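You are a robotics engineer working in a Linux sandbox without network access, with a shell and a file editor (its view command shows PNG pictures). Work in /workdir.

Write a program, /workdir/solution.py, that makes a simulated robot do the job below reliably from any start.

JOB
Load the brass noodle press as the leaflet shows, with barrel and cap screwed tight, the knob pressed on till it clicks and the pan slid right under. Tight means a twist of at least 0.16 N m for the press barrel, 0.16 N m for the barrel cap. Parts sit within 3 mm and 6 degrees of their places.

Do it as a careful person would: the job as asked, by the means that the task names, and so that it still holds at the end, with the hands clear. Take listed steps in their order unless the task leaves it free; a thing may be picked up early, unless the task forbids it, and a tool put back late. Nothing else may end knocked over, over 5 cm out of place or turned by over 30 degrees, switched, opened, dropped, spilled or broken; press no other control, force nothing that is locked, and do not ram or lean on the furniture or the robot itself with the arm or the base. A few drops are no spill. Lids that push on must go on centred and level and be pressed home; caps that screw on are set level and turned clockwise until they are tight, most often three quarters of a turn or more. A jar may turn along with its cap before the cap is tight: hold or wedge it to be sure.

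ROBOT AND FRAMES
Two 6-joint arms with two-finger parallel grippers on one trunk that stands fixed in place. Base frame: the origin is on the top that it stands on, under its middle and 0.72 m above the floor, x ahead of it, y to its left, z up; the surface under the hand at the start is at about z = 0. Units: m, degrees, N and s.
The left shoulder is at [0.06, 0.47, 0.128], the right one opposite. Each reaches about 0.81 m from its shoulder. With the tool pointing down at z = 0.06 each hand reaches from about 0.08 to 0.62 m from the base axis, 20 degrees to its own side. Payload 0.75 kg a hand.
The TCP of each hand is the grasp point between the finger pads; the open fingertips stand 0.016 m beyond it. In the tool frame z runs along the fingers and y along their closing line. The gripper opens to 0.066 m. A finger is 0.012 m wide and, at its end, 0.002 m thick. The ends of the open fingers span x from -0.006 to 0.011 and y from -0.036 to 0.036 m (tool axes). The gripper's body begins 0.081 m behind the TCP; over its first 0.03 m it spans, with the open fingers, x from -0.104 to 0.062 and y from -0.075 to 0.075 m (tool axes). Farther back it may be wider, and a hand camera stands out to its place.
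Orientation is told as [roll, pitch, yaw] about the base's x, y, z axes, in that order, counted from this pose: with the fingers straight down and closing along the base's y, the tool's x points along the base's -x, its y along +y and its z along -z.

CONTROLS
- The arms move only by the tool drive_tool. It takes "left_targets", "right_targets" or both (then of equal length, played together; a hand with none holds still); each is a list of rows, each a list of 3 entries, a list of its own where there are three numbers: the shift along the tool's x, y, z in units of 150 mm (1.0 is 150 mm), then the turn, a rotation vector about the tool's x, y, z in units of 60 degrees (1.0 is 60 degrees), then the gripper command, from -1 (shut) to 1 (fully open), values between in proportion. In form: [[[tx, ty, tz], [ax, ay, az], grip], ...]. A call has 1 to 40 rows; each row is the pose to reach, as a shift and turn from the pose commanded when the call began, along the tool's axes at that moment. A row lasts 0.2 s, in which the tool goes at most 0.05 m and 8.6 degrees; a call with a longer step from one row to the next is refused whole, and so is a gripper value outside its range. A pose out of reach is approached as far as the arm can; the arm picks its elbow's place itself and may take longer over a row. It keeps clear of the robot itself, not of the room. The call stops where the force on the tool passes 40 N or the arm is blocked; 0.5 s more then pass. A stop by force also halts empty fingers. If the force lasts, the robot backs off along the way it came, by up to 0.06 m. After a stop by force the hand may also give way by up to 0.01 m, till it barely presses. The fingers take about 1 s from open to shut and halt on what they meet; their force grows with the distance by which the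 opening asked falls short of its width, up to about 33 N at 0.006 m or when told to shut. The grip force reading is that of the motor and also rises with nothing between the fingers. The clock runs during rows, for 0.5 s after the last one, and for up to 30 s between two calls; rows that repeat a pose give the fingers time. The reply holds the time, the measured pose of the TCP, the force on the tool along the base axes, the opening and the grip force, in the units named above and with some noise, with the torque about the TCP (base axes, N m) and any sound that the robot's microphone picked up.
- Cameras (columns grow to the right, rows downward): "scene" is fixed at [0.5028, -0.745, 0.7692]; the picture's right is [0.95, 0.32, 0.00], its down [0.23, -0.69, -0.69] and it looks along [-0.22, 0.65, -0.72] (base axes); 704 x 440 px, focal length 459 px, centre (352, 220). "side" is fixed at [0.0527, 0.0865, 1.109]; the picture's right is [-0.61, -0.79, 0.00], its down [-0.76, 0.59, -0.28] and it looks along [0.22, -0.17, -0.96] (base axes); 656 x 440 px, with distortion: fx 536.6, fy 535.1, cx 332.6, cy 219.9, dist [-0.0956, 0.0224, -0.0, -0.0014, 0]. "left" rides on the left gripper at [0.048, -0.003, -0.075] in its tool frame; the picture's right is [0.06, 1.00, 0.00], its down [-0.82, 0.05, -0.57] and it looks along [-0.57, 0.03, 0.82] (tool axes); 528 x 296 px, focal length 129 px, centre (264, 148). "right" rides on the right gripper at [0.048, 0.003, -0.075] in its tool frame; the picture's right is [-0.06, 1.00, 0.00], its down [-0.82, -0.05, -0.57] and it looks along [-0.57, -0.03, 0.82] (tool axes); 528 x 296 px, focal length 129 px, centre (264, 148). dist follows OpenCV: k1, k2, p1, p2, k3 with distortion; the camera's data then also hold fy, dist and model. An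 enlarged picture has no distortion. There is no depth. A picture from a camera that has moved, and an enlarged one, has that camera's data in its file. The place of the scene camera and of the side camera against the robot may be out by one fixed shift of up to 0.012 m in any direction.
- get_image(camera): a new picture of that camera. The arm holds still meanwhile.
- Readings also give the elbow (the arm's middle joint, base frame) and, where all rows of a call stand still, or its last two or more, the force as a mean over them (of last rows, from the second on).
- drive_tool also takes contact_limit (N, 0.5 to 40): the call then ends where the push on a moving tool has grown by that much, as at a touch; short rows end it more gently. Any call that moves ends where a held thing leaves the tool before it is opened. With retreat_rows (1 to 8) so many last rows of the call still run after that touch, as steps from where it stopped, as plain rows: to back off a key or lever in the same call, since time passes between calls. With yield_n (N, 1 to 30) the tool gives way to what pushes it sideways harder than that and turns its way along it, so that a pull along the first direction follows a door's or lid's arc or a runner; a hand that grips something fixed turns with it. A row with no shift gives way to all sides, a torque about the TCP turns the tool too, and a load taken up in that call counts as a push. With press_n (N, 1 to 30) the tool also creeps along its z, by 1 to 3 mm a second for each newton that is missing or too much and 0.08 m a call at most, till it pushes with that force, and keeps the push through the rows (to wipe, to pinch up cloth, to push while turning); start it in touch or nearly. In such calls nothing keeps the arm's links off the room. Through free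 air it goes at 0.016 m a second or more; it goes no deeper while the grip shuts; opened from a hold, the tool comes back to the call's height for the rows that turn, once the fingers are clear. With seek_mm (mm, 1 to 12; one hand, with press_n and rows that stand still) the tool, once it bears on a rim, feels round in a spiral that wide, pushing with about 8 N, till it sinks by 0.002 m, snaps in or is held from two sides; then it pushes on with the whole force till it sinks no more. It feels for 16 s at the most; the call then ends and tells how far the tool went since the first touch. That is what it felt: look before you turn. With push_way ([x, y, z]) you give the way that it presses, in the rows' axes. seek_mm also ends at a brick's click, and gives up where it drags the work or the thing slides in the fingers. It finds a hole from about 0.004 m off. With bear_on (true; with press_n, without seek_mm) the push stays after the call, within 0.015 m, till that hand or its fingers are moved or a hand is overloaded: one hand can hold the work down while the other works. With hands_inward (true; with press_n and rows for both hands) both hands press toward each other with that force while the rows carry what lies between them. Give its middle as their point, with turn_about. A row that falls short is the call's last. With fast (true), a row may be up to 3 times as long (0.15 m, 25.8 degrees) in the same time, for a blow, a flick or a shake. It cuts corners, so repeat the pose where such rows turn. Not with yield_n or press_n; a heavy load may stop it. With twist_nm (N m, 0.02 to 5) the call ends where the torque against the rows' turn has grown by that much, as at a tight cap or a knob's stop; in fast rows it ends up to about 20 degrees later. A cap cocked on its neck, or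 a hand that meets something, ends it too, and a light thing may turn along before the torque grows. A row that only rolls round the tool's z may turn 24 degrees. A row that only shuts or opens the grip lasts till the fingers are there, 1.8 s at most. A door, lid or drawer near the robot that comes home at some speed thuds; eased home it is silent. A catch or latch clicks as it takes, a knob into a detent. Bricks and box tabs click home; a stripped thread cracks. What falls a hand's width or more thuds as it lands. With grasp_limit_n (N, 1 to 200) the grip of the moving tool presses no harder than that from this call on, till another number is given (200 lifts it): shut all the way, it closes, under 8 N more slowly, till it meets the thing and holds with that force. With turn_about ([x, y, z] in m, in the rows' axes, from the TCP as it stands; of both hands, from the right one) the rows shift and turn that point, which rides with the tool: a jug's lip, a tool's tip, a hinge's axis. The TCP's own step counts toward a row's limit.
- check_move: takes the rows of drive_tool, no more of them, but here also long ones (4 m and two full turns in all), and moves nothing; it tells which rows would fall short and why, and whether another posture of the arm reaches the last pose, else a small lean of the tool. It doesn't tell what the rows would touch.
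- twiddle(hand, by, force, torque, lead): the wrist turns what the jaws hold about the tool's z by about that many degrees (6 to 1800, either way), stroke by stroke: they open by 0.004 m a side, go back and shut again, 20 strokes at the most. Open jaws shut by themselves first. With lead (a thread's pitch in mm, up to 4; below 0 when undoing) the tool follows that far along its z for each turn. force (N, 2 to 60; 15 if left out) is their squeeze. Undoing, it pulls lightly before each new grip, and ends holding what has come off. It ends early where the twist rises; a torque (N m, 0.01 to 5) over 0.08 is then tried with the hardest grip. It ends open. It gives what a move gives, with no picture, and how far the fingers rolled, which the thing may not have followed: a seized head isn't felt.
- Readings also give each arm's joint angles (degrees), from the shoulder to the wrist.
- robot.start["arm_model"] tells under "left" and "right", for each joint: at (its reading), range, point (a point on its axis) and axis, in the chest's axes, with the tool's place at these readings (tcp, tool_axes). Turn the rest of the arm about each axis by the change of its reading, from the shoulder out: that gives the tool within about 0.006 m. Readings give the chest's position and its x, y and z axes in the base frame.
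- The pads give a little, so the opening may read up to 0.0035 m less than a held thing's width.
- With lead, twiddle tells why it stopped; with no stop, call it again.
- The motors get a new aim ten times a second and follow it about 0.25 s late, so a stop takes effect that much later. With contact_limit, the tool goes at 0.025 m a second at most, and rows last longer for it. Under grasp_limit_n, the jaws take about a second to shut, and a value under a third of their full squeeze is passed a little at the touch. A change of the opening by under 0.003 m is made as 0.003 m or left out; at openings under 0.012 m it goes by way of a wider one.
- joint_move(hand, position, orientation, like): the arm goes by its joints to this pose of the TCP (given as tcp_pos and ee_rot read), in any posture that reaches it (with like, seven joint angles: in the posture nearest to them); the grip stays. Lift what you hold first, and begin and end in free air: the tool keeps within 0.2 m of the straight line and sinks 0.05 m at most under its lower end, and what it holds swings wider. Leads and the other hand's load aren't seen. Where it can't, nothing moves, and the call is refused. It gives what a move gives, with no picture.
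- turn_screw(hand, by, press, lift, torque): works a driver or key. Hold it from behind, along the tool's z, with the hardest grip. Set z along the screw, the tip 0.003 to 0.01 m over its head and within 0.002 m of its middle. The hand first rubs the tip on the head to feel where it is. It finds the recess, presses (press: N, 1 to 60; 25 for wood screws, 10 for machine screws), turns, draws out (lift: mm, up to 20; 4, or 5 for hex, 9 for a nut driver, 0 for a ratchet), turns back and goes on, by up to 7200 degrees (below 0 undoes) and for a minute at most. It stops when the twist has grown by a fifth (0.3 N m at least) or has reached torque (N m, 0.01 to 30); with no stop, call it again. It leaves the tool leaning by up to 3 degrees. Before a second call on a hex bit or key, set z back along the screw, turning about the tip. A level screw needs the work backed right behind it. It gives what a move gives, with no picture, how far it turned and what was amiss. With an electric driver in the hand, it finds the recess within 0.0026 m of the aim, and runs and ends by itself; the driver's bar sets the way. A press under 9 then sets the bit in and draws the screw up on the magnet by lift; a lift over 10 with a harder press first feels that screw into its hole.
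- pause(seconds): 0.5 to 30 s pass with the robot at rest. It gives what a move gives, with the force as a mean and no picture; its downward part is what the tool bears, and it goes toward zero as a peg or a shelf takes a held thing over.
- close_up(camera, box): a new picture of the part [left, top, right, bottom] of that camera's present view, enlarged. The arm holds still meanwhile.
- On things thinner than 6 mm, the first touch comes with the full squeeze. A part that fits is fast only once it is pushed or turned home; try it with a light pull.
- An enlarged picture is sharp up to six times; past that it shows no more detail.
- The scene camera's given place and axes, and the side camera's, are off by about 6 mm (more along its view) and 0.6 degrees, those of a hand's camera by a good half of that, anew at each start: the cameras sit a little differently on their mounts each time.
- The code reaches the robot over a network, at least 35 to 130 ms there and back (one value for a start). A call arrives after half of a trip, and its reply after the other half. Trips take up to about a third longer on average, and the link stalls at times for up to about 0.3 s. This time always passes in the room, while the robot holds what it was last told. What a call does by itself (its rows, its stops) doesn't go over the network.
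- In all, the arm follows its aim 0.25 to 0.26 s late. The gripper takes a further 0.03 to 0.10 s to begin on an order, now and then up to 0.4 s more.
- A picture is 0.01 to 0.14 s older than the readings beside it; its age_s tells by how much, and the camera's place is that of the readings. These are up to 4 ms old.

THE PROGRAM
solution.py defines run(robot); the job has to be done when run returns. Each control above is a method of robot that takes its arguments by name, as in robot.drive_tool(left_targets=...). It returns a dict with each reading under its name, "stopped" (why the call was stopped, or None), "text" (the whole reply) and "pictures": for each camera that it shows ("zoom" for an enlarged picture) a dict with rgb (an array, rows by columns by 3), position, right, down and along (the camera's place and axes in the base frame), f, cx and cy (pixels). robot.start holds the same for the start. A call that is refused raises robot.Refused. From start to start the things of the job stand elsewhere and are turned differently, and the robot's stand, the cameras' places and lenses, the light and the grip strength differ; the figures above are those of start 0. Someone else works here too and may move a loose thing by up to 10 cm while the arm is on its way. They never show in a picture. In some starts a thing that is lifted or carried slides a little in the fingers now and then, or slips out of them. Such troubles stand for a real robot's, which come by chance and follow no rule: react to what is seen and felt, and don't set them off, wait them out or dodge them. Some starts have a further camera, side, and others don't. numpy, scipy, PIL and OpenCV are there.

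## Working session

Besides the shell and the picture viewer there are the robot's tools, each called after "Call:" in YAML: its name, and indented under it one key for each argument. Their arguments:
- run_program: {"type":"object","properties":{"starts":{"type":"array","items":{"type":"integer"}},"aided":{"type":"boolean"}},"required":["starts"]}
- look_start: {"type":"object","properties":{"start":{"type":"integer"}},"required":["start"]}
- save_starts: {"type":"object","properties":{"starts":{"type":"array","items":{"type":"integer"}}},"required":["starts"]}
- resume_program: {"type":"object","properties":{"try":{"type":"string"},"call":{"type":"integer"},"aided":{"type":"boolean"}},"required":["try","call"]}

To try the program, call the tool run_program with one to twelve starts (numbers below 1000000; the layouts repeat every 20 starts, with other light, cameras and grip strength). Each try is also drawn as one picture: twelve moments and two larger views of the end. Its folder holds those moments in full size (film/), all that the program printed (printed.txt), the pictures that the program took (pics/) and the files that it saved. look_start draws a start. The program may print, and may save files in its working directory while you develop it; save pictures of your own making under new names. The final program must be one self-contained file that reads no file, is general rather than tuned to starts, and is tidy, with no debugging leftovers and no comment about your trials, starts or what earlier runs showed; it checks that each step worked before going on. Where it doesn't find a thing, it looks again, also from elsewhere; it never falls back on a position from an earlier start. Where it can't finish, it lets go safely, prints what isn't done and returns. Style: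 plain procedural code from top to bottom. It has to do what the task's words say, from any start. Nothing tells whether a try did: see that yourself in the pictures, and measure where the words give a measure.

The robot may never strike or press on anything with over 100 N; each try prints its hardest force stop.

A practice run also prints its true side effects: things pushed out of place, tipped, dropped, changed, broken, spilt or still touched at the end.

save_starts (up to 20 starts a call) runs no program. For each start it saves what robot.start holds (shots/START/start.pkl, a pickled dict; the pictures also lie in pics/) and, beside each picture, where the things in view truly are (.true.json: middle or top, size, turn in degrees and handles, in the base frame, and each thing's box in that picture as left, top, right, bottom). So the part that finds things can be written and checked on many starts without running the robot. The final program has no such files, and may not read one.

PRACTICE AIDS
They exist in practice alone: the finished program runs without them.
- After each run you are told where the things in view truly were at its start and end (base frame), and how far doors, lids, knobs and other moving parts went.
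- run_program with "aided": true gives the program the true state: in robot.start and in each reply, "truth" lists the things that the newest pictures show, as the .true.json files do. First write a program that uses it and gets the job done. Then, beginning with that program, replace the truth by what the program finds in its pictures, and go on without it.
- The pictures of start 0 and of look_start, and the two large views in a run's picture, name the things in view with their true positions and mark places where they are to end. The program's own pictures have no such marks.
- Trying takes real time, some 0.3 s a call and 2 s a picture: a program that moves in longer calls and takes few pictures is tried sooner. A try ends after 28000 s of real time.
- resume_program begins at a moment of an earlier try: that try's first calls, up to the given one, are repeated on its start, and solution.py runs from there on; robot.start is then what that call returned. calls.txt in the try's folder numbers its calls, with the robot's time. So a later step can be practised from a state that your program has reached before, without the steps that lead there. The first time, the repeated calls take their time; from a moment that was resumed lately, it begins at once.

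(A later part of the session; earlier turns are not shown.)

```bash
cd /workdir && cat src/4_arm.py src/5_room.py
```

```text
# ---------------------------------------------------------------- arms

SIDE = {"left": 1, "right": -1}
UPPER_ARM, FOREARM, HAND_LENGTH, ELBOW_KINK = 0.30594, 0.3, 0.1998, np.arctan2(0.06, 0.3)
LOWEST = np.array([-150, -90, 17, -150, 14, -170]) * DEG
HIGHEST = np.array([150, 62, 160, 150, 122, 170]) * DEG
FRICTION = np.array([0.16, 0.8, 0.5, 0.12, 0.24, 0.13]) * DEG
STIFFNESS = np.array([43, 265, 227, 10, 37, 10.4])
OPEN = 0.066
PAD = np.array([0.0027, 0, 0.009])


class Setback(Exception):
    """A step did not go as planned."""


def links(arm, joints):
    """The frames of forearm (at the elbow) and tool."""
    swing, shoulder, elbow, twist, bend, roll = np.moveaxis(joints, -1, 0)
    forearm = (shift(*arm["shoulder"]) @ turn(Z, swing) @ turn(Y, shoulder + ELBOW_KINK)
               @ shift(0, 0, UPPER_ARM) @ turn(Y, elbow - ELBOW_KINK))
    return forearm, (forearm @ shift(0, 0, FOREARM) @ turn(Z, twist) @ turn(Y, bend)
                     @ turn(Z, roll) @ shift(0, 0, HAND_LENGTH))


def tool_at(arm, joints):
    return links(arm, joints)[1]


def joints_for(arm, tool):
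    """The joint angles that give a tool pose; beyond reach, those of the stretched arm."""
    wrist = tool[..., :3, 3] - tool[..., :3, Z] * HAND_LENGTH - arm["shoulder"]
    swing = np.arctan2(wrist[..., Y], wrist[..., X])
    elbow = np.arccos(np.clip((norm(wrist) ** 2 - UPPER_ARM ** 2 - FOREARM ** 2) / (2 * UPPER_ARM * FOREARM), -1, 1))
    shoulder = (np.arctan2(norm(wrist[..., :2]), wrist[..., Z])
                - np.arctan2(FOREARM * np.sin(elbow), UPPER_ARM + FOREARM * np.cos(elbow)))
    rest = turn(Y, -shoulder - elbow) @ turn(Z, -swing) @ tool
    return np.stack([swing, shoulder - ELBOW_KINK, elbow + ELBOW_KINK, np.arctan2(rest[..., 1, 2], rest[..., 0, 2]),
                     lean_of(rest), np.arctan2(rest[..., 2, 1], -rest[..., 2, 0])], -1)


def slack(arm, joints):
    """How far the joints stay from the ends of their useful ranges; below 0 is out of reach."""
    read = joints - arm["offsets"]
    margin = np.minimum(read - LOWEST, HIGHEST - read)
    margin[..., 2] = np.minimum(margin[..., 2], joints[..., 2] - LOWEST[2])
    return margin.min(-1)


def read_pose(reply, hand):
    angles = Rotation.from_euler("xyz", reply[hand + "_ee_rot"], degrees=True)
    return from_vector(np.r_[reply[hand + "_tcp_pos"], angles.as_rotvec()]) @ DOWN


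def new_arm(robot, hand):
    start = robot.start
    shoulder = np.add(start["arm_model"][hand]["point"][1], start["chest position"])
    picture = start["pictures"][hand]
    arm = dict(robot=robot, hand=hand, shoulder=shoulder, offsets=np.zeros(6), mount=np.eye(4),
               camera=inv(read_pose(start, hand)) @ told_pose(picture), cast=colour_cast(picture),
               sightings=[], tips=None, way=np.zeros(6), drift=np.zeros(6), asked=OPEN, held=None, gripped=0.0,
               command=None)
    take_readings(arm, start)
    return arm


def take_readings(arm, reply):
    arm["read"] = joints_for(arm, read_pose(reply, arm["hand"]))
    arm["opening"], arm["force"] = reply[arm["hand"] + "_grip_width"], np.array(reply[arm["hand"] + "_ft_force"])


def true_joints(arm):
    return arm["read"] + arm["offsets"]


def true_tool(arm):
    return tool_at(arm, true_joints(arm))


def lead(arm, joints, way):
    """How far the command must lie beyond the joints, against gravity and friction."""
    forearm = -0.46 * DEG * np.sin(joints[1] + joints[2])
    sag = np.array([0, forearm - 1.25 * DEG * np.sin(joints[1] + ELBOW_KINK), forearm, 0, 0, 0])
    return sag + arm["drift"] + FRICTION * way


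def guess_command(arm):
    """After a call that set the command by itself, takes it to be what holds the arm here."""
    arm["way"] = np.zeros(6)
    arm["command"] = arm["read"] + lead(arm, arm["read"], arm["way"])


def reset_command(arm):
    """In free air, gives the arm a known command at the place where it is."""
    arm["drift"] = np.zeros(6)
    guess_command(arm)
    pose = tool_at(arm, arm["command"])
    angles = Rotation.from_matrix((pose @ DOWN)[:3, :3]).as_euler("xyz", degrees=True)
    take_readings(arm, arm["robot"].joint_move(hand=arm["hand"], position=pose[:3, 3].tolist(),
                                               orientation=angles.tolist()))


def has_lost(arm):
    return arm["held"] is not None and arm["opening"] < 0.6 * arm["gripped"]


def drive(arm, commands, **options):
    """Plays commanded joint angles, one row each, and returns the last reply."""
    for first in range(0, len(commands), 40):
        rows, part = [], commands[first:first + 40]
        for pose in inv(tool_at(arm, arm["command"])) @ tool_at(arm, np.array(part)):
            vector = to_vector(pose)
            rows.append([(vector[:3] / 0.15).tolist(), (vector[3:] / (60 * DEG)).tolist(),
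                         float(2 * arm["asked"] / OPEN - 1)])
        reply = arm["robot"].drive_tool(**{arm["hand"] + "_targets": rows}, **options)
        take_readings(arm, reply)
        arm["command"] = part[-1]
        # To keep clear of itself the robot cuts commands short; the joints then lag with no force to show for it.
        lag = abs(arm["command"] - arm["read"] - lead(arm, arm["read"], 0))[1:3].max()
        if reply["stopped"] or (norm(arm["force"]) < 9 and (lag > 2 * DEG or "out of reach" in reply["text"])):
            guess_command(arm)
        if reply["stopped"]:
            break
    if has_lost(arm):
        raise Setback(f"the {arm['held'][0]} slipped out of the fingers")
    return reply


def steps_between(arm, first, last, stride):
    """Joint angles from first (left out) to last, with the tool moving by stride at most."""
    count = 1
    while True:
        path = first + np.linspace(0, 1, count + 1)[:, None] * (last - first)
        poses = tool_at(arm, path)
        moves = np.array([to_vector(step) for step in inv(poses[:-1]) @ poses[1:]])
        excess = max(norm(moves[:, :3]).max() / stride, norm(moves[:, 3:]).max() / (7.5 * DEG))
        if excess <= 1:
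            return list(path[1:])
        count = max(count + 1, int(count * excess))


def follow(arm, path, stride=0.04, free=True, **options):
    """Moves through true joint angles. In free air it also learns how the joints trail."""
    commands, before, begin = [arm["command"]], arm["read"], arm["read"]
    for joints in np.array(path) - arm["offsets"]:
        moving = abs(joints - before) > 0.02 * DEG
        arm["way"] = np.where(moving, np.sign(joints - before), 0.5 * arm["way"])
        command = joints + lead(arm, joints, arm["way"])
        taut = before + lead(arm, before, arm["way"])
        if norm(joints - before) > 3 * DEG and norm(taut - commands[-1]) > 0.7 * DEG:
            commands += steps_between(arm, commands[-1], taut, 0.04)
        commands += steps_between(arm, commands[-1], command, stride if len(commands) > 1 else max(stride, 0.025))
        before = joints
    reply = drive(arm, commands[1:], **options)
    if reply["stopped"] and free:
        raise Setback(f"the {arm['hand']} arm was stopped: {reply['stopped']}")
    short = np.where(moving, joints - arm["read"], 0)
    if free and abs(short).max() > 2 * DEG and norm(arm["force"]) < 9:
        guess_command(arm)
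        reply = follow(arm, [path[-1]], stride, False)
    elif free:
        arm["drift"] = np.clip(arm["drift"] + 0.4 * short, -0.8 * DEG, 0.8 * DEG)
    return reply


def straight(arm, goal, begin=None):
    """True joint angles along the straight line from the tool's pose to the goal."""
    begin = true_tool(arm) if begin is None else begin
    vector = to_vector(inv(begin) @ goal)
    count = int(max(norm(vector[:3]) / 0.015, norm(vector[3:]) / (5 * DEG))) + 1
    return joints_for(arm, np.array([begin @ from_vector(vector * (k + 1) / count) for k in range(count)]))


def go_straight(arm, goal, stride=0.025, **options):
    return follow(arm, straight(arm, goal), stride, **options)


def steer(arm, move, point):
    """Shifts the command for a point of the tool. The wrist, which sticks least, makes the level part."""
    joints, tool = true_joints(arm), true_tool(arm)
    wrist = apply(tool, [0, 0, -HAND_LENGTH])
    lever = apply(tool, point) - wrist
    swing = np.array([-move[Y], move[X], 0]) / lever[Z]
    swung = shift(*wrist) @ from_vector(np.r_[0, 0, move[Z] - np.cross(swing, lever)[Z], swing]) @ shift(*-wrist) @ tool
    step, before = joints_for(arm, swung) - joints, arm["way"]
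    arm["way"] = np.where((abs(step) > 0.1 * DEG) & [0, 1, 1, 0, 0, 0] & (move[Z] < 0), np.sign(step), before)
    return drive(arm, [arm["command"] + step + 0.6 * FRICTION * (arm["way"] - before)])


def creep(arm, goal, point, gate=0.0, step=0.002, give=0.006):
    """Lowers a point of the tool in short steps to where the goal has it. Returns the height left.

    The point is kept on the goal's vertical, the more strictly the nearer it comes to the
    gate's height over the goal. The descent ends where the tool, bearing on something, falls
    behind by about give.
    """
    target, behind, waits = apply(goal, point), 0.0, 0
    while True:
        off = apply(true_tool(arm), point) - target
        if off[Z] < 0.0007 or behind > give * np.interp(arm["force"][Z], (4, 7, 18), (3, 1, 0)):
            return off[Z]
        astray = norm(off[:2]) > 0.0008 + 0.3 * abs(off[Z] - gate) and off[Z] > gate - 0.002 and waits < 4
        waits = waits + 1 if astray else 0
        down = 0.0 if astray else min(max(step, 0.3 * abs(off[Z] - gate)), 3 * step, max(off[Z], 0.0012))
        gain = 0.4 + 0.5 * ramp(norm(off[:2]), 0.0007, 0.002) if off[Z] > gate - 0.002 else 0.3
        if steer(arm, np.r_[-gain * off[:2], -down], point)["stopped"]:
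            raise Setback(f"the {arm['hand']} hand ran into something")
        behind = max(behind + down - (off[Z] + target[Z] - apply(true_tool(arm), point)[Z]), -0.002)


def make_up(arm, goal):
    """Adds to the command most of what the joints fall short of a pose."""
    short = joints_for(arm, goal) - true_joints(arm)
    drive(arm, steps_between(arm, arm["command"], arm["command"] + 0.75 * short, 0.02))


def close_in(arm, goal):
    """Goes to a pose in free air, as exactly as the joints allow."""
    go_straight(arm, goal, 0.012)
    for _ in range(4):
        if norm(true_tool(arm)[:3, 3] - goal[:3, 3]) > 0.0015:
            make_up(arm, goal)


def push(arm, joints, force):
    """Sets the command so far beyond true joint angles that the pads, if held there, push with a force."""
    pads = apply(tool_at(arm, joints + 1e-4 * np.eye(7, 6)), [PAD])[:, 0]
    command = joints - arm["offsets"] + lead(arm, joints, 0) + (pads[:6] - pads[6]) / 1e-4 @ force / STIFFNESS
    arm["way"] = np.zeros(6)
    return drive(arm, steps_between(arm, arm["command"], command, 0.02) + [command])


def relax(arm):
    """Takes back whatever the arm is pushing with."""
    push(arm, true_joints(arm), np.zeros(3))


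def roll(arm, angle):
    """Turns the last joint alone. Returns the twist that it then bears."""
    count = int(abs(angle) / (20 * DEG)) + 1
    reply = drive(arm, [arm["command"] + np.eye(6)[5] * angle * (k + 1) / count for k in range(count)])
    if reply["stopped"]:
        raise Setback(f"the {arm['hand']} wrist was stopped: {reply['stopped']}")
    return 0.5 * (reply[arm["hand"] + "_moment"][Z] + STIFFNESS[5] * (arm["command"] - arm["read"])[5])


def set_grip(arm, opening, force=200):
    """Opens or shuts the fingers with the arm at rest."""
    arm["asked"] = float(np.clip(opening, 0, OPEN))
    return drive(arm, [arm["command"]] * 2, grasp_limit_n=force)


# ---------------------------------------------------------------- keeping clear

def rod(radius, low, high):
    return (-radius, radius, -radius, radius, low, high, radius)


# Hulls are boxes (x from, to, y from, to, z from, to) with upright edges rounded by a radius.
HULLS = {
    "stand": [(-42, 42, -70, 70, 74, 90, 0), (-85, 62, -78, 78, 0, 14, 0), (-40, 40, 46, 64, 0, 90, 0),
              (-40, 40, -64, -46, 0, 90, 0), (-15, 15, -105, 105, 0, 9, 0), rod(23.5, 90, 97)],
    "die cup": [rod(19, 0, 17)],
    "dough": [rod(15, 0, 45)],
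    "barrel": [rod(28, 0, 14.4), rod(23, 0, 80)],
    "piston": [rod(19, 0, 11), rod(5, 0, 88)],
    "cap": [rod(28, 0, 16.4)],
    "knob": [rod(14, 0, 15), rod(21, 15, 31)],
    "pan": [(-50, 50, -43, 43, 0, 40, 9), (-99, -50, -6, 6, 18, 38, 0)],
    "leaflet": [(0, 120, -210, 210, 0, 306, 0)],
    "saucer": [rod(43, 0, 6)],
    "colander": [rod(85, 0, 45), rod(105, 0, 80), rod(122, 80, 125), rod(150, 115, 127)],
    "pole": [rod(18, 0, 900)],
    "pole foot": [rod(50, 0, 43), (-36, 36, -36, 36, 0, 58, 4), rod(32, 0, 98)],
    "arm base": [rod(105, 0, 25), rod(70, 0, 170)],
    "forearm": [rod(45, -60, 340)],
    "hand": [(-9, 16, -40, 40, -25, 16, 0), (-20, 29, -48, 48, -81, -25, 0), (-31, 64, -76, 76, -120, -68, 20),
             (-115, 0, -28, 28, -155, -92, 0), rod(42, -240, -110)],
}
POLE = shift(0, 0, 0.09) @ turn(Y, -16 * DEG)


def hand_balls(opening):
    """Balls (x, y, z, radius) that fill the gripper, in the tool frame."""
    balls = [(x, y, -90, 19) for x in (-12, 12) for y in range(-57, 58, 19)]
    balls += [(50, 0, -79, 14), (34, 0, -94, 12), (-38, 0, -128, 20), (-60, 0, -128, 20)]
    balls += [(x, y, z, 16) for x, z in [(-76, -136), (-87, -124), (-98, -112)] for y in (-11, 11)]
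    balls += [(0, 0, z, 42) for z in (-130, -165, -200)]
    for z in np.linspace(14.3, -70, 13):
        low, high, thick = (np.interp(z, FINGER[:, 0], column) for column in FINGER.T[1:])
        balls += [(x, side * (opening / MM / 2 + y), z, 1) for x in np.linspace(low + 1, high - 1, 3)
                  for y in (1, thick - 1) for side in (1, -1)]
    return np.array(balls) * MM


def skin(name, spacing):
    """Points spread over a thing's edges."""
    edges = SHAPES[name]["edges"]
    points = (edges[:, 0] + np.linspace(0, 1, 25)[:, None, None] * (edges[:, 1] - edges[:, 0])).reshape(-1, 3)
    return points[np.unique(np.round(points / spacing), axis=0, return_index=True)[1]]


def distance_to(points, name, pose):
    """The distance of points from a thing's hull, below 0 inside it."""
    local, nearest = apply(inv(pose), points) / MM, np.inf
    for *spans, radius in HULLS[name]:
        low, high = np.reshape(spans, (3, 2)).T
        beyond = abs(local - (low + high) / 2) - (high - low) / 2 + [radius, radius, 0]
        across = norm(np.maximum(beyond[..., :2], 0)) + np.minimum(beyond[..., :2].max(-1), 0) - radius
        both = np.stack([across, beyond[..., Z]], -1)
        nearest = np.minimum(nearest, norm(np.maximum(both, 0)) + np.minimum(both.max(-1), 0))
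    return nearest * MM


def obstacles(world, skip=()):
    fixed = [("pole", POLE), ("pole foot", np.eye(4))]
    fixed += [("arm base", shift(*arm["shoulder"][:2], 0)) for arm in world["arms"].values()]
    return fixed + [(name, pose) for name, pose in world["things"].items() if name not in skip]


def other_arm(world, arm):
    return next(other for other in world["arms"].values() if other is not arm)


def clearance(world, arm, joints, balls, skip=()):
    """For each set of true joint angles, the least gap between arm and room."""
    forearm, tool = links(arm, np.atleast_2d(joints))
    points = np.concatenate([apply(tool, balls[:, :3]), apply(forearm, np.outer([0.1, 0.17, 0.24], [0, 0, 1]))], 1)
    radii = np.r_[balls[:, 3], [0.04] * 3]
    gaps = points[..., Z] + 0.006 * (radii < 0.002)
    other = other_arm(world, arm)
    for name, pose in [*obstacles(world, skip), *zip(("forearm", "hand"), links(other, true_joints(other)))]:
        near = norm(points - pose[:3, 3]).min(1) < norm(np.abs(HULLS[name]).max(0)[:6].reshape(3, 2).max(1)) * MM + 0.1
        gaps[near] = np.minimum(gaps[near], distance_to(points[near], name, pose))
    return np.minimum((gaps - radii).min(1), 0.05)


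def arm_balls(arm):
    """The balls of the hand, and points on what it holds as balls of no size."""
    points = apply(arm["held"][1], skin(arm["held"][0], 0.012)) if arm["held"] else np.zeros((0, 3))
    return np.concatenate([hand_balls(arm["opening"]), np.pad(points, [(0, 0), (0, 1)])])


def find_route(world, arm, ends, wide):
    """The shortest free route between two sets of true joint angles, over a cloud of waypoints; or None.

    Away from the ends it keeps a gap as wide as given to everything.
    """
    balls, random = arm_balls(arm), np.random.default_rng(int(wide / MM))
    gaps, spots = clearance(world, arm, ends, balls), tool_at(arm, ends)[:, :3, 3]

    def free(joints):
        away = norm(tool_at(arm, joints)[:, None, :3, 3] - spots)
        return clearance(world, arm, joints, balls) > np.minimum((gaps - 0.002 + 4 * wide * away).min(1), wide)

    def passable(first, last):
        path = np.array(steps_between(arm, first, last, 0.012))
        return all(free(path[k::4]).all() for k in (2, 0, 1, 3) if k < len(path))

    @lru_cache(None)
    def linked(i, j):
        return i == j or passable(points[i], points[j])

    if passable(*ends):
        return ends[1:]
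    shares = np.clip(random.uniform(-0.7, 1.7, (240, 1)) + np.eye(6)[5] * random.normal(0, 0.4, (240, 1)), 0, 1)
    sideways = 0.6 + 2 * norm(spots[1] - spots[0])
    offsets = random.normal((0, 0, 0.9), (sideways, sideways, 0.6), (240, 3)) * random.uniform(0.02, 0.16, (240, 1))
    points = joints_for(arm, shift(*offsets.T) @ tool_at(arm, ends[0] + shares * (ends[1] - ends[0])))
    points = np.concatenate([ends, points[(slack(arm, points) > 0) & free(points)]])
    lengths = norm((points[:, None] - points) * [1, 1, 1, 0.6, 0.6, 0.2]) + 0.05 * (1 - np.eye(len(points)))
    order = np.argsort(lengths[0, :, None] + lengths + lengths[1], axis=None)
    for i, j in zip(*np.unravel_index(order, lengths.shape)):
        if linked.cache_info().misses < 600 and linked(0, i) and linked(j, 1) and linked(i, j):
            return points[[k for k in dict.fromkeys((i, j, 1)) if k != 0]]
    return None


def travel(world, arm, goal):
    """Moves the tool to a pose through free air."""
    ends = np.array([true_joints(arm), joints_for(arm, goal)])
    if slack(arm, ends[1]) < -2 * DEG:
        raise Setback(f"the {arm['hand']} arm cannot reach the place")
    for wide in (0.025, 0.018, 0.013, 0.009):
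        route = find_route(world, arm, ends, wide)
        if route is not None:
            return follow(arm, route, 0.045 if arm["held"] is None else 0.035)
    raise Setback(f"the {arm['hand']} arm has no free way")


def parking(arm):
    return hand_pose(0.24, 0.48 * SIDE[arm["hand"]], 0.3)


def is_parked(arm):
    return norm(true_tool(arm)[:3, 3] - parking(arm)[:3, 3]) < 0.05


def park(world, arm):
    if not is_parked(arm):
        travel(world, arm, parking(arm))
```

```bash
cd /workdir && cat src/6_look.py src/8_handle.py
```

```text
# ---------------------------------------------------------------- looking

RING = np.array([0, 0, 0.097])


def corners(name, pose, margin=0.0):
    """The corners of a box round a thing."""
    points = SHAPES[name]["faces"].reshape(-1, 3)
    spans = zip(points.min(0) - margin, points.max(0) + margin)
    return apply(pose, np.stack(np.meshgrid(*spans), -1).reshape(-1, 3))


def bodies(world, skip=()):
    """Shapes and poses of all things, the held ones too."""
    held = {arm["held"][0]: true_tool(arm) @ arm["held"][1] for arm in world["arms"].values() if arm["held"]}
    return [(SHAPES[name], pose) for name, pose in {**world["things"], **held}.items() if name not in skip]


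def post(radius, low, high):
    return lathe([(0, low), (radius, low), (radius, high), (0, high)], ROBOT, 10)


def robot_covers(world, looking=None):
    """Rough bodies of the robot, but for the arm whose camera is looking."""
    covers = [(post(52, 0, 45), np.eye(4)), (post(36, 45, 98), np.eye(4)), (post(22, 0, 580), POLE),
              (block((-150, -90), (-70, 70), (660, 750), ROBOT), np.eye(4))]
    for arm in world["arms"].values():
        joints = true_joints(arm)
        forearm, tool = links(arm, joints)
        upper_arm = shift(*arm["shoulder"]) @ turn(Z, joints[0]) @ turn(Y, joints[1])
        covers += [(post(*size), shift(*arm["shoulder"][:2], 0)) for size in [(112, 0, 22), (72, 0, 160)]]
        if arm is not looking:
            covers += [(post(42, 0, 320), upper_arm), (post(52, -70, 110), forearm), (post(32, 110, 320), forearm),
                       (post(58, -210, -65), tool), (block((-115, 0), (-30, 30), (-155, -90), ROBOT), tool),
                       (fingers(arm["opening"]), tool)]
    return covers


def enlarge(robot, camera, pose, points):
    """A new picture of the part of the camera's view that holds the points, or of all of it."""
    lens = view_of(robot.start["pictures"][camera], pose, np.float32(1))
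    low, high = np.zeros(2), lens["size"]
    if points is not None:
        spots = np.clip(project(lens, points), low, high)
        size = lens["size"] * np.clip(np.max((np.ptp(spots, axis=0) + 8) / lens["size"]), 1 / 6, 1)
        low = np.clip((spots.min(0) + spots.max(0) - size) / 2, 0, lens["size"] - size)
        high = low + size
    return robot.close_up(camera=camera, box=[float(value) for value in (*low, *high)])["pictures"]["zoom"]


def look(world, arm, points=None):
    """A view from the hand's camera, enlarged round the points."""
    camera = arm["camera"] @ arm["mount"]
    picture = enlarge(arm["robot"], arm["hand"], true_tool(arm) @ camera, points)
    read = joints_for(arm, told_pose(picture) @ inv(arm["camera"]))
    tool = tool_at(arm, read + arm["offsets"])
    covers = robot_covers(world, arm) + [(fingers(arm["opening"]), tool)]
    return dict(view_of(picture, tool @ camera, arm["cast"], covers), read=read, tool=tool)


def look_fixed(world, camera, points=None):
    """A view from a fixed camera, enlarged round the points."""
    pose, cast_of_camera = world["cameras"][camera]
    return view_of(enlarge(world["robot"], camera, pose, points), pose, cast_of_camera, robot_covers(world))


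def viewpoint(world, arm, target, distance, heading=0.0, tilt=20 * DEG):
    """A free tool pose from which the camera has the target clear of the fingers.

    Distance, heading (counted from the arm's own direction) and tilt are kept as nearly as can be.
    """
    bearing = np.arctan2(*(target - arm["shoulder"])[[Y, X]])
    headings, tilts = np.mgrid[-120:121:15, 0:71:7].reshape(2, -1) * DEG
    for away in distance + np.array([0, 0.05, 0.1]):
        sight = arm["camera"][:3, 3] + away * np.array([-np.sin(10 * DEG), 0, np.cos(10 * DEG)])
        poses = shift(*target) @ hand_pose(0, 0, 0, bearing + headings, tilts) @ shift(*-sight)
        joints = joints_for(arm, poses)
        good = (slack(arm, joints) > 3 * DEG) & (clearance(world, arm, joints, arm_balls(arm)) > 0.03)
        if good.any():
            return poses[good][np.argmin(np.hypot(headings - heading, 2 * (tilts - tilt))[good])]
    raise Setback(f"the {arm['hand']} arm has no place to look from")


def calibrate(world):
    """Finds the stand's place, the joints' offsets and the cameras' mounts that best explain all sightings."""
    arms, stand = list(world["arms"].values()), world["things"]["stand"]
    scales = np.r_[[1.2 * DEG] * 3, [3 * DEG] * 3, [3 * MM] * 3, [0.35 * DEG] * 3]

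    def placed(values):
        return shift(*values[:2], 0) @ stand @ turn(Z, values[2])

    def misses(values):
        rows = [values[:3] / [0.03, 0.03, 0.2]]
        for arm, own in zip(arms, values[3:].reshape(-1, 12)):
            camera = arm["camera"] @ from_vector(own[6:])
            rows.append(own / scales)
            if arm["tips"] is not None:
                rows.append((apply(inv(camera), PAD) - arm["tips"]) / (0.5 * MM))
            if arm["sightings"]:
                read, seen, weight = map(np.array, zip(*arm["sightings"]))
                errors = inv(placed(values) @ shift(*RING)) @ tool_at(arm, read + own[:6]) @ camera @ seen
                errors = np.c_[errors[:, :3, 3], Rotation.from_matrix(errors[:, :3, :3]).as_rotvec()]
                errors = np.einsum("nij,nj->ni", weight, errors)
                rows.append((errors / (1 + norm(errors)[:, None] ** 2 / 25) ** 0.25).ravel())
        return np.concatenate(rows)

    begin = np.concatenate([np.zeros(3)] + [np.r_[arm["offsets"], to_vector(arm["mount"])] for arm in arms])
    values = least_squares(misses, begin, x_scale=0.01, max_nfev=12).x
    for arm, own in zip(arms, values[3:].reshape(-1, 12)):
        arm["offsets"], arm["mount"] = own[:6], from_vector(own[6:])
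    change = placed(values) @ inv(stand)
    world["things"] = {name: change @ pose for name, pose in world["things"].items()}
    world["cameras"] = {name: (change @ pose, gains) for name, (pose, gains) in world["cameras"].items()}


def fit_stand(world, view, rough=False):
    """Fits the stand to a view, whose camera may be centimetres off if rough."""
    stand, others = world["things"]["stand"], bodies(world, ["stand"])
    if rough:
        stand = slide(view, SHAPES["stand"], stand, 0.08, open_part(view, others))[0]
    spread = np.array([0.01, 0.01, 0.01, 0.03, 0.03, 0.03]) * (3 if rough else 0.5)
    return fit([view], SHAPES["stand"], stand, spread, 0.02 if rough else 0.004, others, stand @ shift(*RING))


def sight_stand(world, arm, rough=False):
    """Looks at the stand and learns from it where the hand is. Tells whether it saw the stand."""
    view = look(world, arm, corners("stand", world["things"]["stand"], 0.04 if rough else 0.003))
    found = fit_stand(world, view, rough)
    if found["score"] < 0.5 or found["count"] < 60:
        return False
    doubt = np.linalg.inv(found["known"]) + np.diag([0.25 * MM] * 3 + [0.1 * DEG] * 3) ** 2
    weight = np.linalg.cholesky(np.linalg.inv(doubt)).T
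    arm["sightings"].append((view["read"], inv(view["pose"]) @ found["pose"] @ shift(*RING), weight))
    calibrate(world)
    return True


def sight_fingers(world, arm):
    """Measures where the camera has the open fingers' pads."""
    tips = fingers(arm["opening"], FINGER[-2:], BLACK)
    view = look(world, arm, apply(true_tool(arm), [(0.012, y, -0.005) for y in (-0.046, 0.046)]))
    view["covers"] = [(fingers(arm["opening"], FINGER[:-1], BLACK), view["tool"])]
    found = fit([view], tips, view["tool"], [0.004] * 3 + [0.003] * 3, 0.004, pivot=view["tool"] @ shift(*PAD))
    if found["score"] > 0.35:
        arm["tips"] = apply(inv(view["pose"]) @ found["pose"], PAD)


def find_stand(view):
    """The best fit of the stand to a view's patches of wood."""
    usable, best = open_part(view, []), dict(score=0.0)
    for place, width in patches(view, WOOD, usable, 0.06):
        for heading in (0, 20 * DEG, -20 * DEG) if width > 0.05 else ():
            pose, match = slide(view, SHAPES["stand"], shift(*place[:2], 0) @ turn(Z, heading), 0.1, usable)
            found = fit([view], SHAPES["stand"], pose, [0.03, 0.03, 0.02, 0.03, 0.03, 0.2], 0.02)
            if match > 0.3 and found["score"] > best["score"]:
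                best = found
    return best


def register_camera(world, camera):
    """Corrects a fixed camera's pose by where it sees the stand."""
    stand, (pose, cast_of_camera) = world["things"]["stand"], world["cameras"][camera]
    view = look_fixed(world, camera, corners("stand", stand, 0.035))
    rough = slide(view, SHAPES["stand"], stand, 0.06, open_part(view, []))[0]
    found = fit([view], SHAPES["stand"], rough, [0.025] * 3 + [0.01] * 3, 0.015)
    if found["score"] > 0.45:
        world["cameras"][camera] = stand @ inv(found["pose"]) @ pose, cast_of_camera


def get_bearings(world):
    """Finds the stand, and by it the true places of both hands and of all cameras."""
    arms = list(world["arms"].values())
    for arm in arms:
        reset_command(arm)
        park(world, arm)
    found = max((find_stand(look_fixed(world, camera)) for camera in world["cameras"]), key=lambda f: f["score"])
    for arm, x in [(arm, x) for x in (0.3, 0.18, 0.42) for arm in arms]:
        if found["score"] < 0.55:
            travel(world, arm, viewpoint(world, arm, np.array([x, 0, 0.05]), 0.4))
            found = find_stand(look(world, arm))
            park(world, arm)
    if found["score"] < 0.55:
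        raise Setback("the stand is nowhere to be seen")
    world["things"]["stand"] = shift(*found["pose"][:2, 3], 0) @ turn(Z, heading_of(found["pose"]))
    for arm in arms:
        sight_fingers(world, arm)
        for distance, heading, tilt in [(0.36, 0, 25), (0.3, 60, 14), (0.25, 0, 0), (0.27, -50, 28), (0.22, 0, 42),
                                        (0.32, 30, 35), (0.32, -30, 7), (0.3, 0, 21)]:
            if len(arm["sightings"]) < 5:
                target = apply(world["things"]["stand"], [0, 0, 0.06])
                travel(world, arm, viewpoint(world, arm, target, distance, heading * DEG, tilt * DEG))
                sight_stand(world, arm, rough=len(arm["sightings"]) < 3)
        if len(arm["sightings"]) < 3:
            raise Setback(f"the {arm['hand']} camera does not make out the stand")
        park(world, arm)
    for camera in world["cameras"]:
        register_camera(world, camera)


def new_world(robot):
    cameras = {name: (told_pose(picture), colour_cast(picture))
               for name, picture in robot.start["pictures"].items() if name not in SIDE}
    return dict(robot=robot, arms={hand: new_arm(robot, hand) for hand in SIDE}, cameras=cameras, things={},
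                fitted=set(), overviews=0, shunned=[], last_grip=[])


# ---------------------------------------------------------------- planning grips

# For each part: height of the pads on its axis, its width there, and the grip's force.
GRIPS = {"die cup": (0.016, 0.038, 200), "dough": (0.034, 0.03, 3), "barrel": (0.055, 0.0458, 200),
         "piston": (0.072, 0.0098, 200), "cap": (0.012, 0.0556, 200), "knob": (0.022, 0.042, 200),
         "pan": (0.026, 0.014, 200)}
TILTS = np.arange(-142.5, 143, 7.5) * DEG


def grips(name):
    """Tool poses in a part's frame, by kind and spin. The spins of one kind hold a round part alike."""
    height = GRIPS[name][0]
    if name == "pan":
        tilts, flips = np.arange(-22.5, 61, 7.5) * DEG, turn(Z, np.array([0, np.pi]))[:, None]
        return (hand_pose(-0.065, 0, height, 0, tilts) @ flips @ shift(*-PAD)).reshape(-1, 1, 4, 4)
    heights = np.where((abs(TILTS) > 91 * DEG) & (name in HOLES), 2 * middle_of(name)[Z] - height, height)
    return hand_pose(0, 0, heights[:, None], SPINS[None], TILTS[:, None]) @ shift(*-PAD)


def open_width(name):
    return min(GRIPS[name][1] + (0.02 if name == "pan" else 0.03), OPEN)


def effort(world, arm, name, poses, choices):
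    """How awkward each of the grips is for taking a part through the poses; inf where it cannot."""
    tools = np.array([pose @ choices for pose in poses])
    joints = joints_for(arm, tools)
    room, tilt = slack(arm, joints).min(0), lean_of(tools[0] @ DOWN)
    good = (room > 1 * DEG) & (np.abs(np.diff(joints, axis=0)).max((0, -1)) < 60 * DEG) & (tilt < 80 * DEG)
    gaps = np.zeros(room.shape)
    if good.any():
        gaps[good] = clearance(world, arm, joints[:, good].reshape(-1, 6), hand_balls(open_width(name)),
                               [name]).reshape(len(tools), -1).min(0)
    cost = (ramp(room, 15 * DEG, 0) ** 2 + 2 * ramp(joints[..., 2].min(0), 70 * DEG, 17 * DEG) ** 2
            + 2 * ramp(gaps, 0.025, 0) ** 2 + tilt ** 2 + 3 * abs(tools[0, ..., Z, Y])
            + 0.1 * abs(joints[0, ..., 3]) + 0.1 * abs(joints[0, ..., 5]))
    for tool in world["shunned"]:
        apart = inv(tool) @ tools[0]
        angle = np.arccos(np.clip((np.trace(apart, axis1=-2, axis2=-1) - 2) / 2, -1, 1))
        cost += 1.5 * ramp(norm(apart[..., :3, 3]), 0.05, 0.03) * ramp(angle, 55 * DEG, 20 * DEG)
    return np.where(good & (gaps > 0.002), cost, np.inf)


def best_grip(world, arm, name, poses, choices):
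    costs = effort(world, arm, name, poses, choices)
    if not np.isfinite(costs.min()):
        raise Setback(f"the {arm['hand']} hand has no grip for the {name}")
    grip = choices[np.unravel_index(np.argmin(costs), costs.shape)]
    world["last_grip"] = [poses[0] @ grip]
    return grip


def lifting(pose):
    return [pose, raised(pose, 0.05)]


def efforts(world, name, poses):
    """The least effort for each arm and kind of grip."""
    return np.array([effort(world, arm, name, poses, grips(name)).min(1) for arm in world["arms"].values()])


def rest_places(world, name, lean):
    """Poses on the table with room for a part and a hand, the handiest first."""
    spots = np.stack(np.meshgrid(np.arange(0.08, 0.46, 0.02), np.arange(-0.4, 0.41, 0.02), [0.0]), -1).reshape(-1, 3)
    others = obstacles(world, [name])
    gaps = np.min([distance_to(spots, *thing) for thing in others], 0)
    chosen = []
    for k in np.argsort(0.15 * abs(spots[:, Y]) + 0.1 * abs(spots[:, X] - 0.22) - np.minimum(gaps, 0.11)):
        if gaps[k] > 0.04 and all(norm(spots[k] - spot) > 0.08 for spot in chosen):
            chosen.append(spots[k])
    headings = range(0, 360, 45 if lean or name == "pan" else 360)
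    places = [at_rest(name, spot, lean, heading * DEG) for spot in chosen[:7] for heading in headings]
    points = skin(name, 0.012)
    return [place for place in places if min(distance_to(apply(place, points), *thing).min() for thing in others) > 0.02]


def plan(world, name, way):
    """Chooses arm and kind of grip to take a part along a way.

    Where no single grip does that well, it also gives a place to put the part down in between.
    """
    pose = world["things"][name]
    first, last = efforts(world, name, lifting(pose)), efforts(world, name, way)
    costs, rest = first + last, None
    least, floor = costs.min(), first.min() + last.min()
    for lean in (0, *[lean for lean in LEANS[name] if abs(lean - 90) < 30 and lean_of(pose) > 45 * DEG]):
        for place in rest_places(world, name, lean) if least > floor + 3 else ():
            between = efforts(world, name, lifting(place))
            total = (first + between).min() + (between + last).min() + 1
            if total < least:
                least, costs, rest = total, first + between, place
    if not np.isfinite(least):
        raise Setback(f"no hand can take the {name} from where it is")
    which, kind = np.unravel_index(np.argmin(costs), costs.shape)
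    return list(world["arms"].values())[which], kind, rest


# ---------------------------------------------------------------- taking and leaving

def refit(world, arm, name, reach):
    """Looks at a part and corrects its pose, which may be off by reach. Returns the view."""
    body, guesses, others = SHAPES[name], [world["things"][name]], bodies(world, [name])
    view = look(world, arm, corners(name, guesses[0], 1.5 * reach))
    if reach > 0.005 and name != "pan":
        guesses.append(slide(view, body, guesses[0], reach, open_part(view, bodies(world, [name, "saucer"])))[0])
    spread = [reach, reach, 0.001, 0.008, 0.008, 0.15]
    found = max((fit([view], body, pose, spread, 0.5 * reach, others) for pose in guesses), key=lambda f: f["score"])
    if found["score"] < 0.4:
        raise Setback(f"the {name} is not where it was")
    world["things"][name] = found["pose"]
    return view


def load_shape(arm):
    """The held part's body. The dough is as thin as the fingers have squeezed it."""
    name, pose = arm["held"]
    thin = min(arm["opening"] / GRIPS[name][1], 1) if name == "dough" else 1
    return moved(SHAPES[name], inv(pose) @ np.diag([1, thin, 1, 1]) @ pose)


def fit_load(world, arm, views, tool):
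    """Measures how the held part sits in the fingers. Where the views do not show it, the last measure stands."""
    name, pose = arm["held"]
    body, others, best = load_shape(arm), bodies(world, [name]), dict(score=0.0)
    for size in (1, 3):
        if best["score"] < 0.6:
            spread = [0.002 * size, 0.001, 0.002 * size, 0.012, 0.04 * size, 0.02]
            found = fit(views, body, tool @ pose, spread, 0.003 * size, others, tool @ shift(*PAD))
            best = found if found["score"] > best["score"] + 0.05 else best
    if best["score"] > 0.35:
        arm["held"] = name, inv(tool) @ best["pose"]


def see_load(world, arm):
    name, pose = arm["held"]
    view = look(world, arm, corners(name, true_tool(arm) @ pose, 0.008))
    fit_load(world, arm, [view], view["tool"])
    arm["held"] = name, inv(view["tool"]) @ right_way_round([view], name, view["tool"] @ arm["held"][1])


def reach_round(world, arm, name, grip):
    """Brings the open fingers down on both sides of a part, looking at it on the way."""
    things = world["things"]
    tool = things[name] @ grip
    above = corners(name, things[name])[:, Z].max() - apply(tool, PAD)[Z] + 0.02
    arm["asked"] = open_width(name)
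    travel(world, arm, raised(tool, above + 0.015))
    for height, reach in [(above, 0.005), (0.008, 0.004)]:
        refit(world, arm, name, reach)
        creep(arm, raised(things[name] @ grip, height), PAD, step=0.004, give=0.012)
    refit(world, arm, name, 0.003)
    if creep(arm, things[name] @ grip, PAD) > (0.007 if name == "pan" else 0.003):
        raise Setback(f"the fingers do not get round the {name}")


def grasp(world, arm, name):
    """Shuts the fingers on a part and checks its width."""
    _, width, force = GRIPS[name]
    pose = inv(true_tool(arm)) @ world["things"][name]
    set_grip(arm, 0, force)
    if not width - (0.009 if name == "dough" else 0.005) < arm["opening"] < width + 0.003:
        raise Setback(f"the fingers missed the {name}")
    gripped = [-0.065 * (name == "pan"), 0, GRIPS[name][0]]
    arm["held"], arm["gripped"] = (name, shift(0, -apply(pose, gripped)[Y], 0) @ pose), arm["opening"]
    del world["things"][name]


def lift(world, arm):
    """Lifts the held part straight up until it is clear of everything."""
    name, pose = arm["held"]
    points = apply(true_tool(arm) @ pose, skin(name, 0.012))
    for height in (0.04, 0.06, 0.08):
        if min(distance_to(points + [0, 0, height], *thing).min() for thing in obstacles(world)) > 0.007:
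            break
    go_straight(arm, raised(true_tool(arm), height), 0.01)


def take(world, arm, name, kind):
    """Grips a part and lifts it. Tells whether it did so and the part lay the way round that it was thought to."""
    things = world["things"]
    axis, tool = things[name][:3, Z], things[name] @ best_grip(world, arm, name, lifting(things[name]), grips(name)[kind])
    bearing = np.arctan2(*(tool[:3, 3] - arm["shoulder"])[[Y, X]])
    heading = (heading_of(tool @ DOWN) - bearing + np.pi) % (2 * np.pi) - np.pi
    arm["asked"] = OPEN
    travel(world, arm, viewpoint(world, arm, apply(things[name], middle_of(name)), 0.22, heading, lean_of(tool @ DOWN)))
    view = refit(world, arm, name, 0.02)
    things[name] = right_way_round([view], name, things[name])
    if things[name][:3, Z] @ axis < 0:
        return False
    reach_round(world, arm, name, best_grip(world, arm, name, lifting(things[name]), grips(name)[kind]))
    grasp(world, arm, name)
    lift(world, arm)
    see_load(world, arm)
    return (true_tool(arm) @ arm["held"][1])[:3, Z] @ axis > 0


def release(world, arm):
    name, pose = arm["held"]
    world["things"][name], arm["held"] = true_tool(arm) @ pose, None
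    set_grip(arm, open_width(name))


def let_go(world, arm):
    """Opens the fingers and lifts them off the part."""
    release(world, arm)
    go_straight(arm, raised(true_tool(arm), 0.035), 0.01)


def holds(arm):
    """The tool's poses in the held part's frame; a round part may be spun."""
    name, pose = arm["held"]
    return turn(Z, np.zeros(1) if name == "pan" else SPINS) @ inv(pose)


def carry(world, arm, way):
    """Brings the held part to the last pose of a way, spun so that the arm can go the rest of it."""
    travel(world, arm, way[-1] @ best_grip(world, arm, arm["held"][0], way, holds(arm)))


def tool_for(arm, pose, tool):
    """The tool pose that gives the held part a pose, a round part spun as it is at the given tool pose."""
    name, held = arm["held"]
    return pose @ turn(Z, 0 if name == "pan" else heading_of(levelled(inv(pose) @ tool @ held))) @ inv(held)


def put_down(world, arm, place):
    name = arm["held"][0]
    carry(world, arm, lifting(place))
    see_load(world, arm)
    goal = tool_for(arm, place, true_tool(arm))
    go_straight(arm, raised(goal, 0.012), 0.01)
    creep(arm, raised(goal, -0.001 if name == "dough" else -0.005), PAD)
    let_go(world, arm)
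    pose = world["things"][name]
    world["things"][name] = raised(pose, place[Z, 3] - pose[Z, 3])


def fetch(world, name, way):
    """Gets a part into a hand that can take it along the way, and brings it to the way's last pose."""
    for _ in range(6):
        for arm in world["arms"].values():
            if arm["held"] and np.isfinite(effort(world, arm, name, way, holds(arm)).min()):
                carry(world, arm, way)
                return arm
            if arm["held"]:
                put_aside(world, arm)
        if name == "dough":
            ends = [world["things"][name], end_for_end(name, world["things"][name])]
            world["things"][name] = min(ends, key=lambda end: (efforts(world, name, lifting(end))
                                                               + efforts(world, name, way)).min() + lean_of(end))
        arm, kind, rest = plan(world, name, way)
        park(world, other_arm(world, arm))
        if take(world, arm, name, kind) and rest is not None:
            put_down(world, arm, rest)
    raise Setback(f"no grip brings the {name} to the press")


def put_aside(world, arm):
    """Puts the held part down on a free spot of the table."""
    name = arm["held"][0]
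    for place in [place for lean in LEANS[name] for place in rest_places(world, name, lean)]:
        if np.isfinite(effort(world, arm, name, lifting(place), holds(arm)).min()):
            return put_down(world, arm, place)
    raise Setback(f"there is no place to put the {name} down")
```

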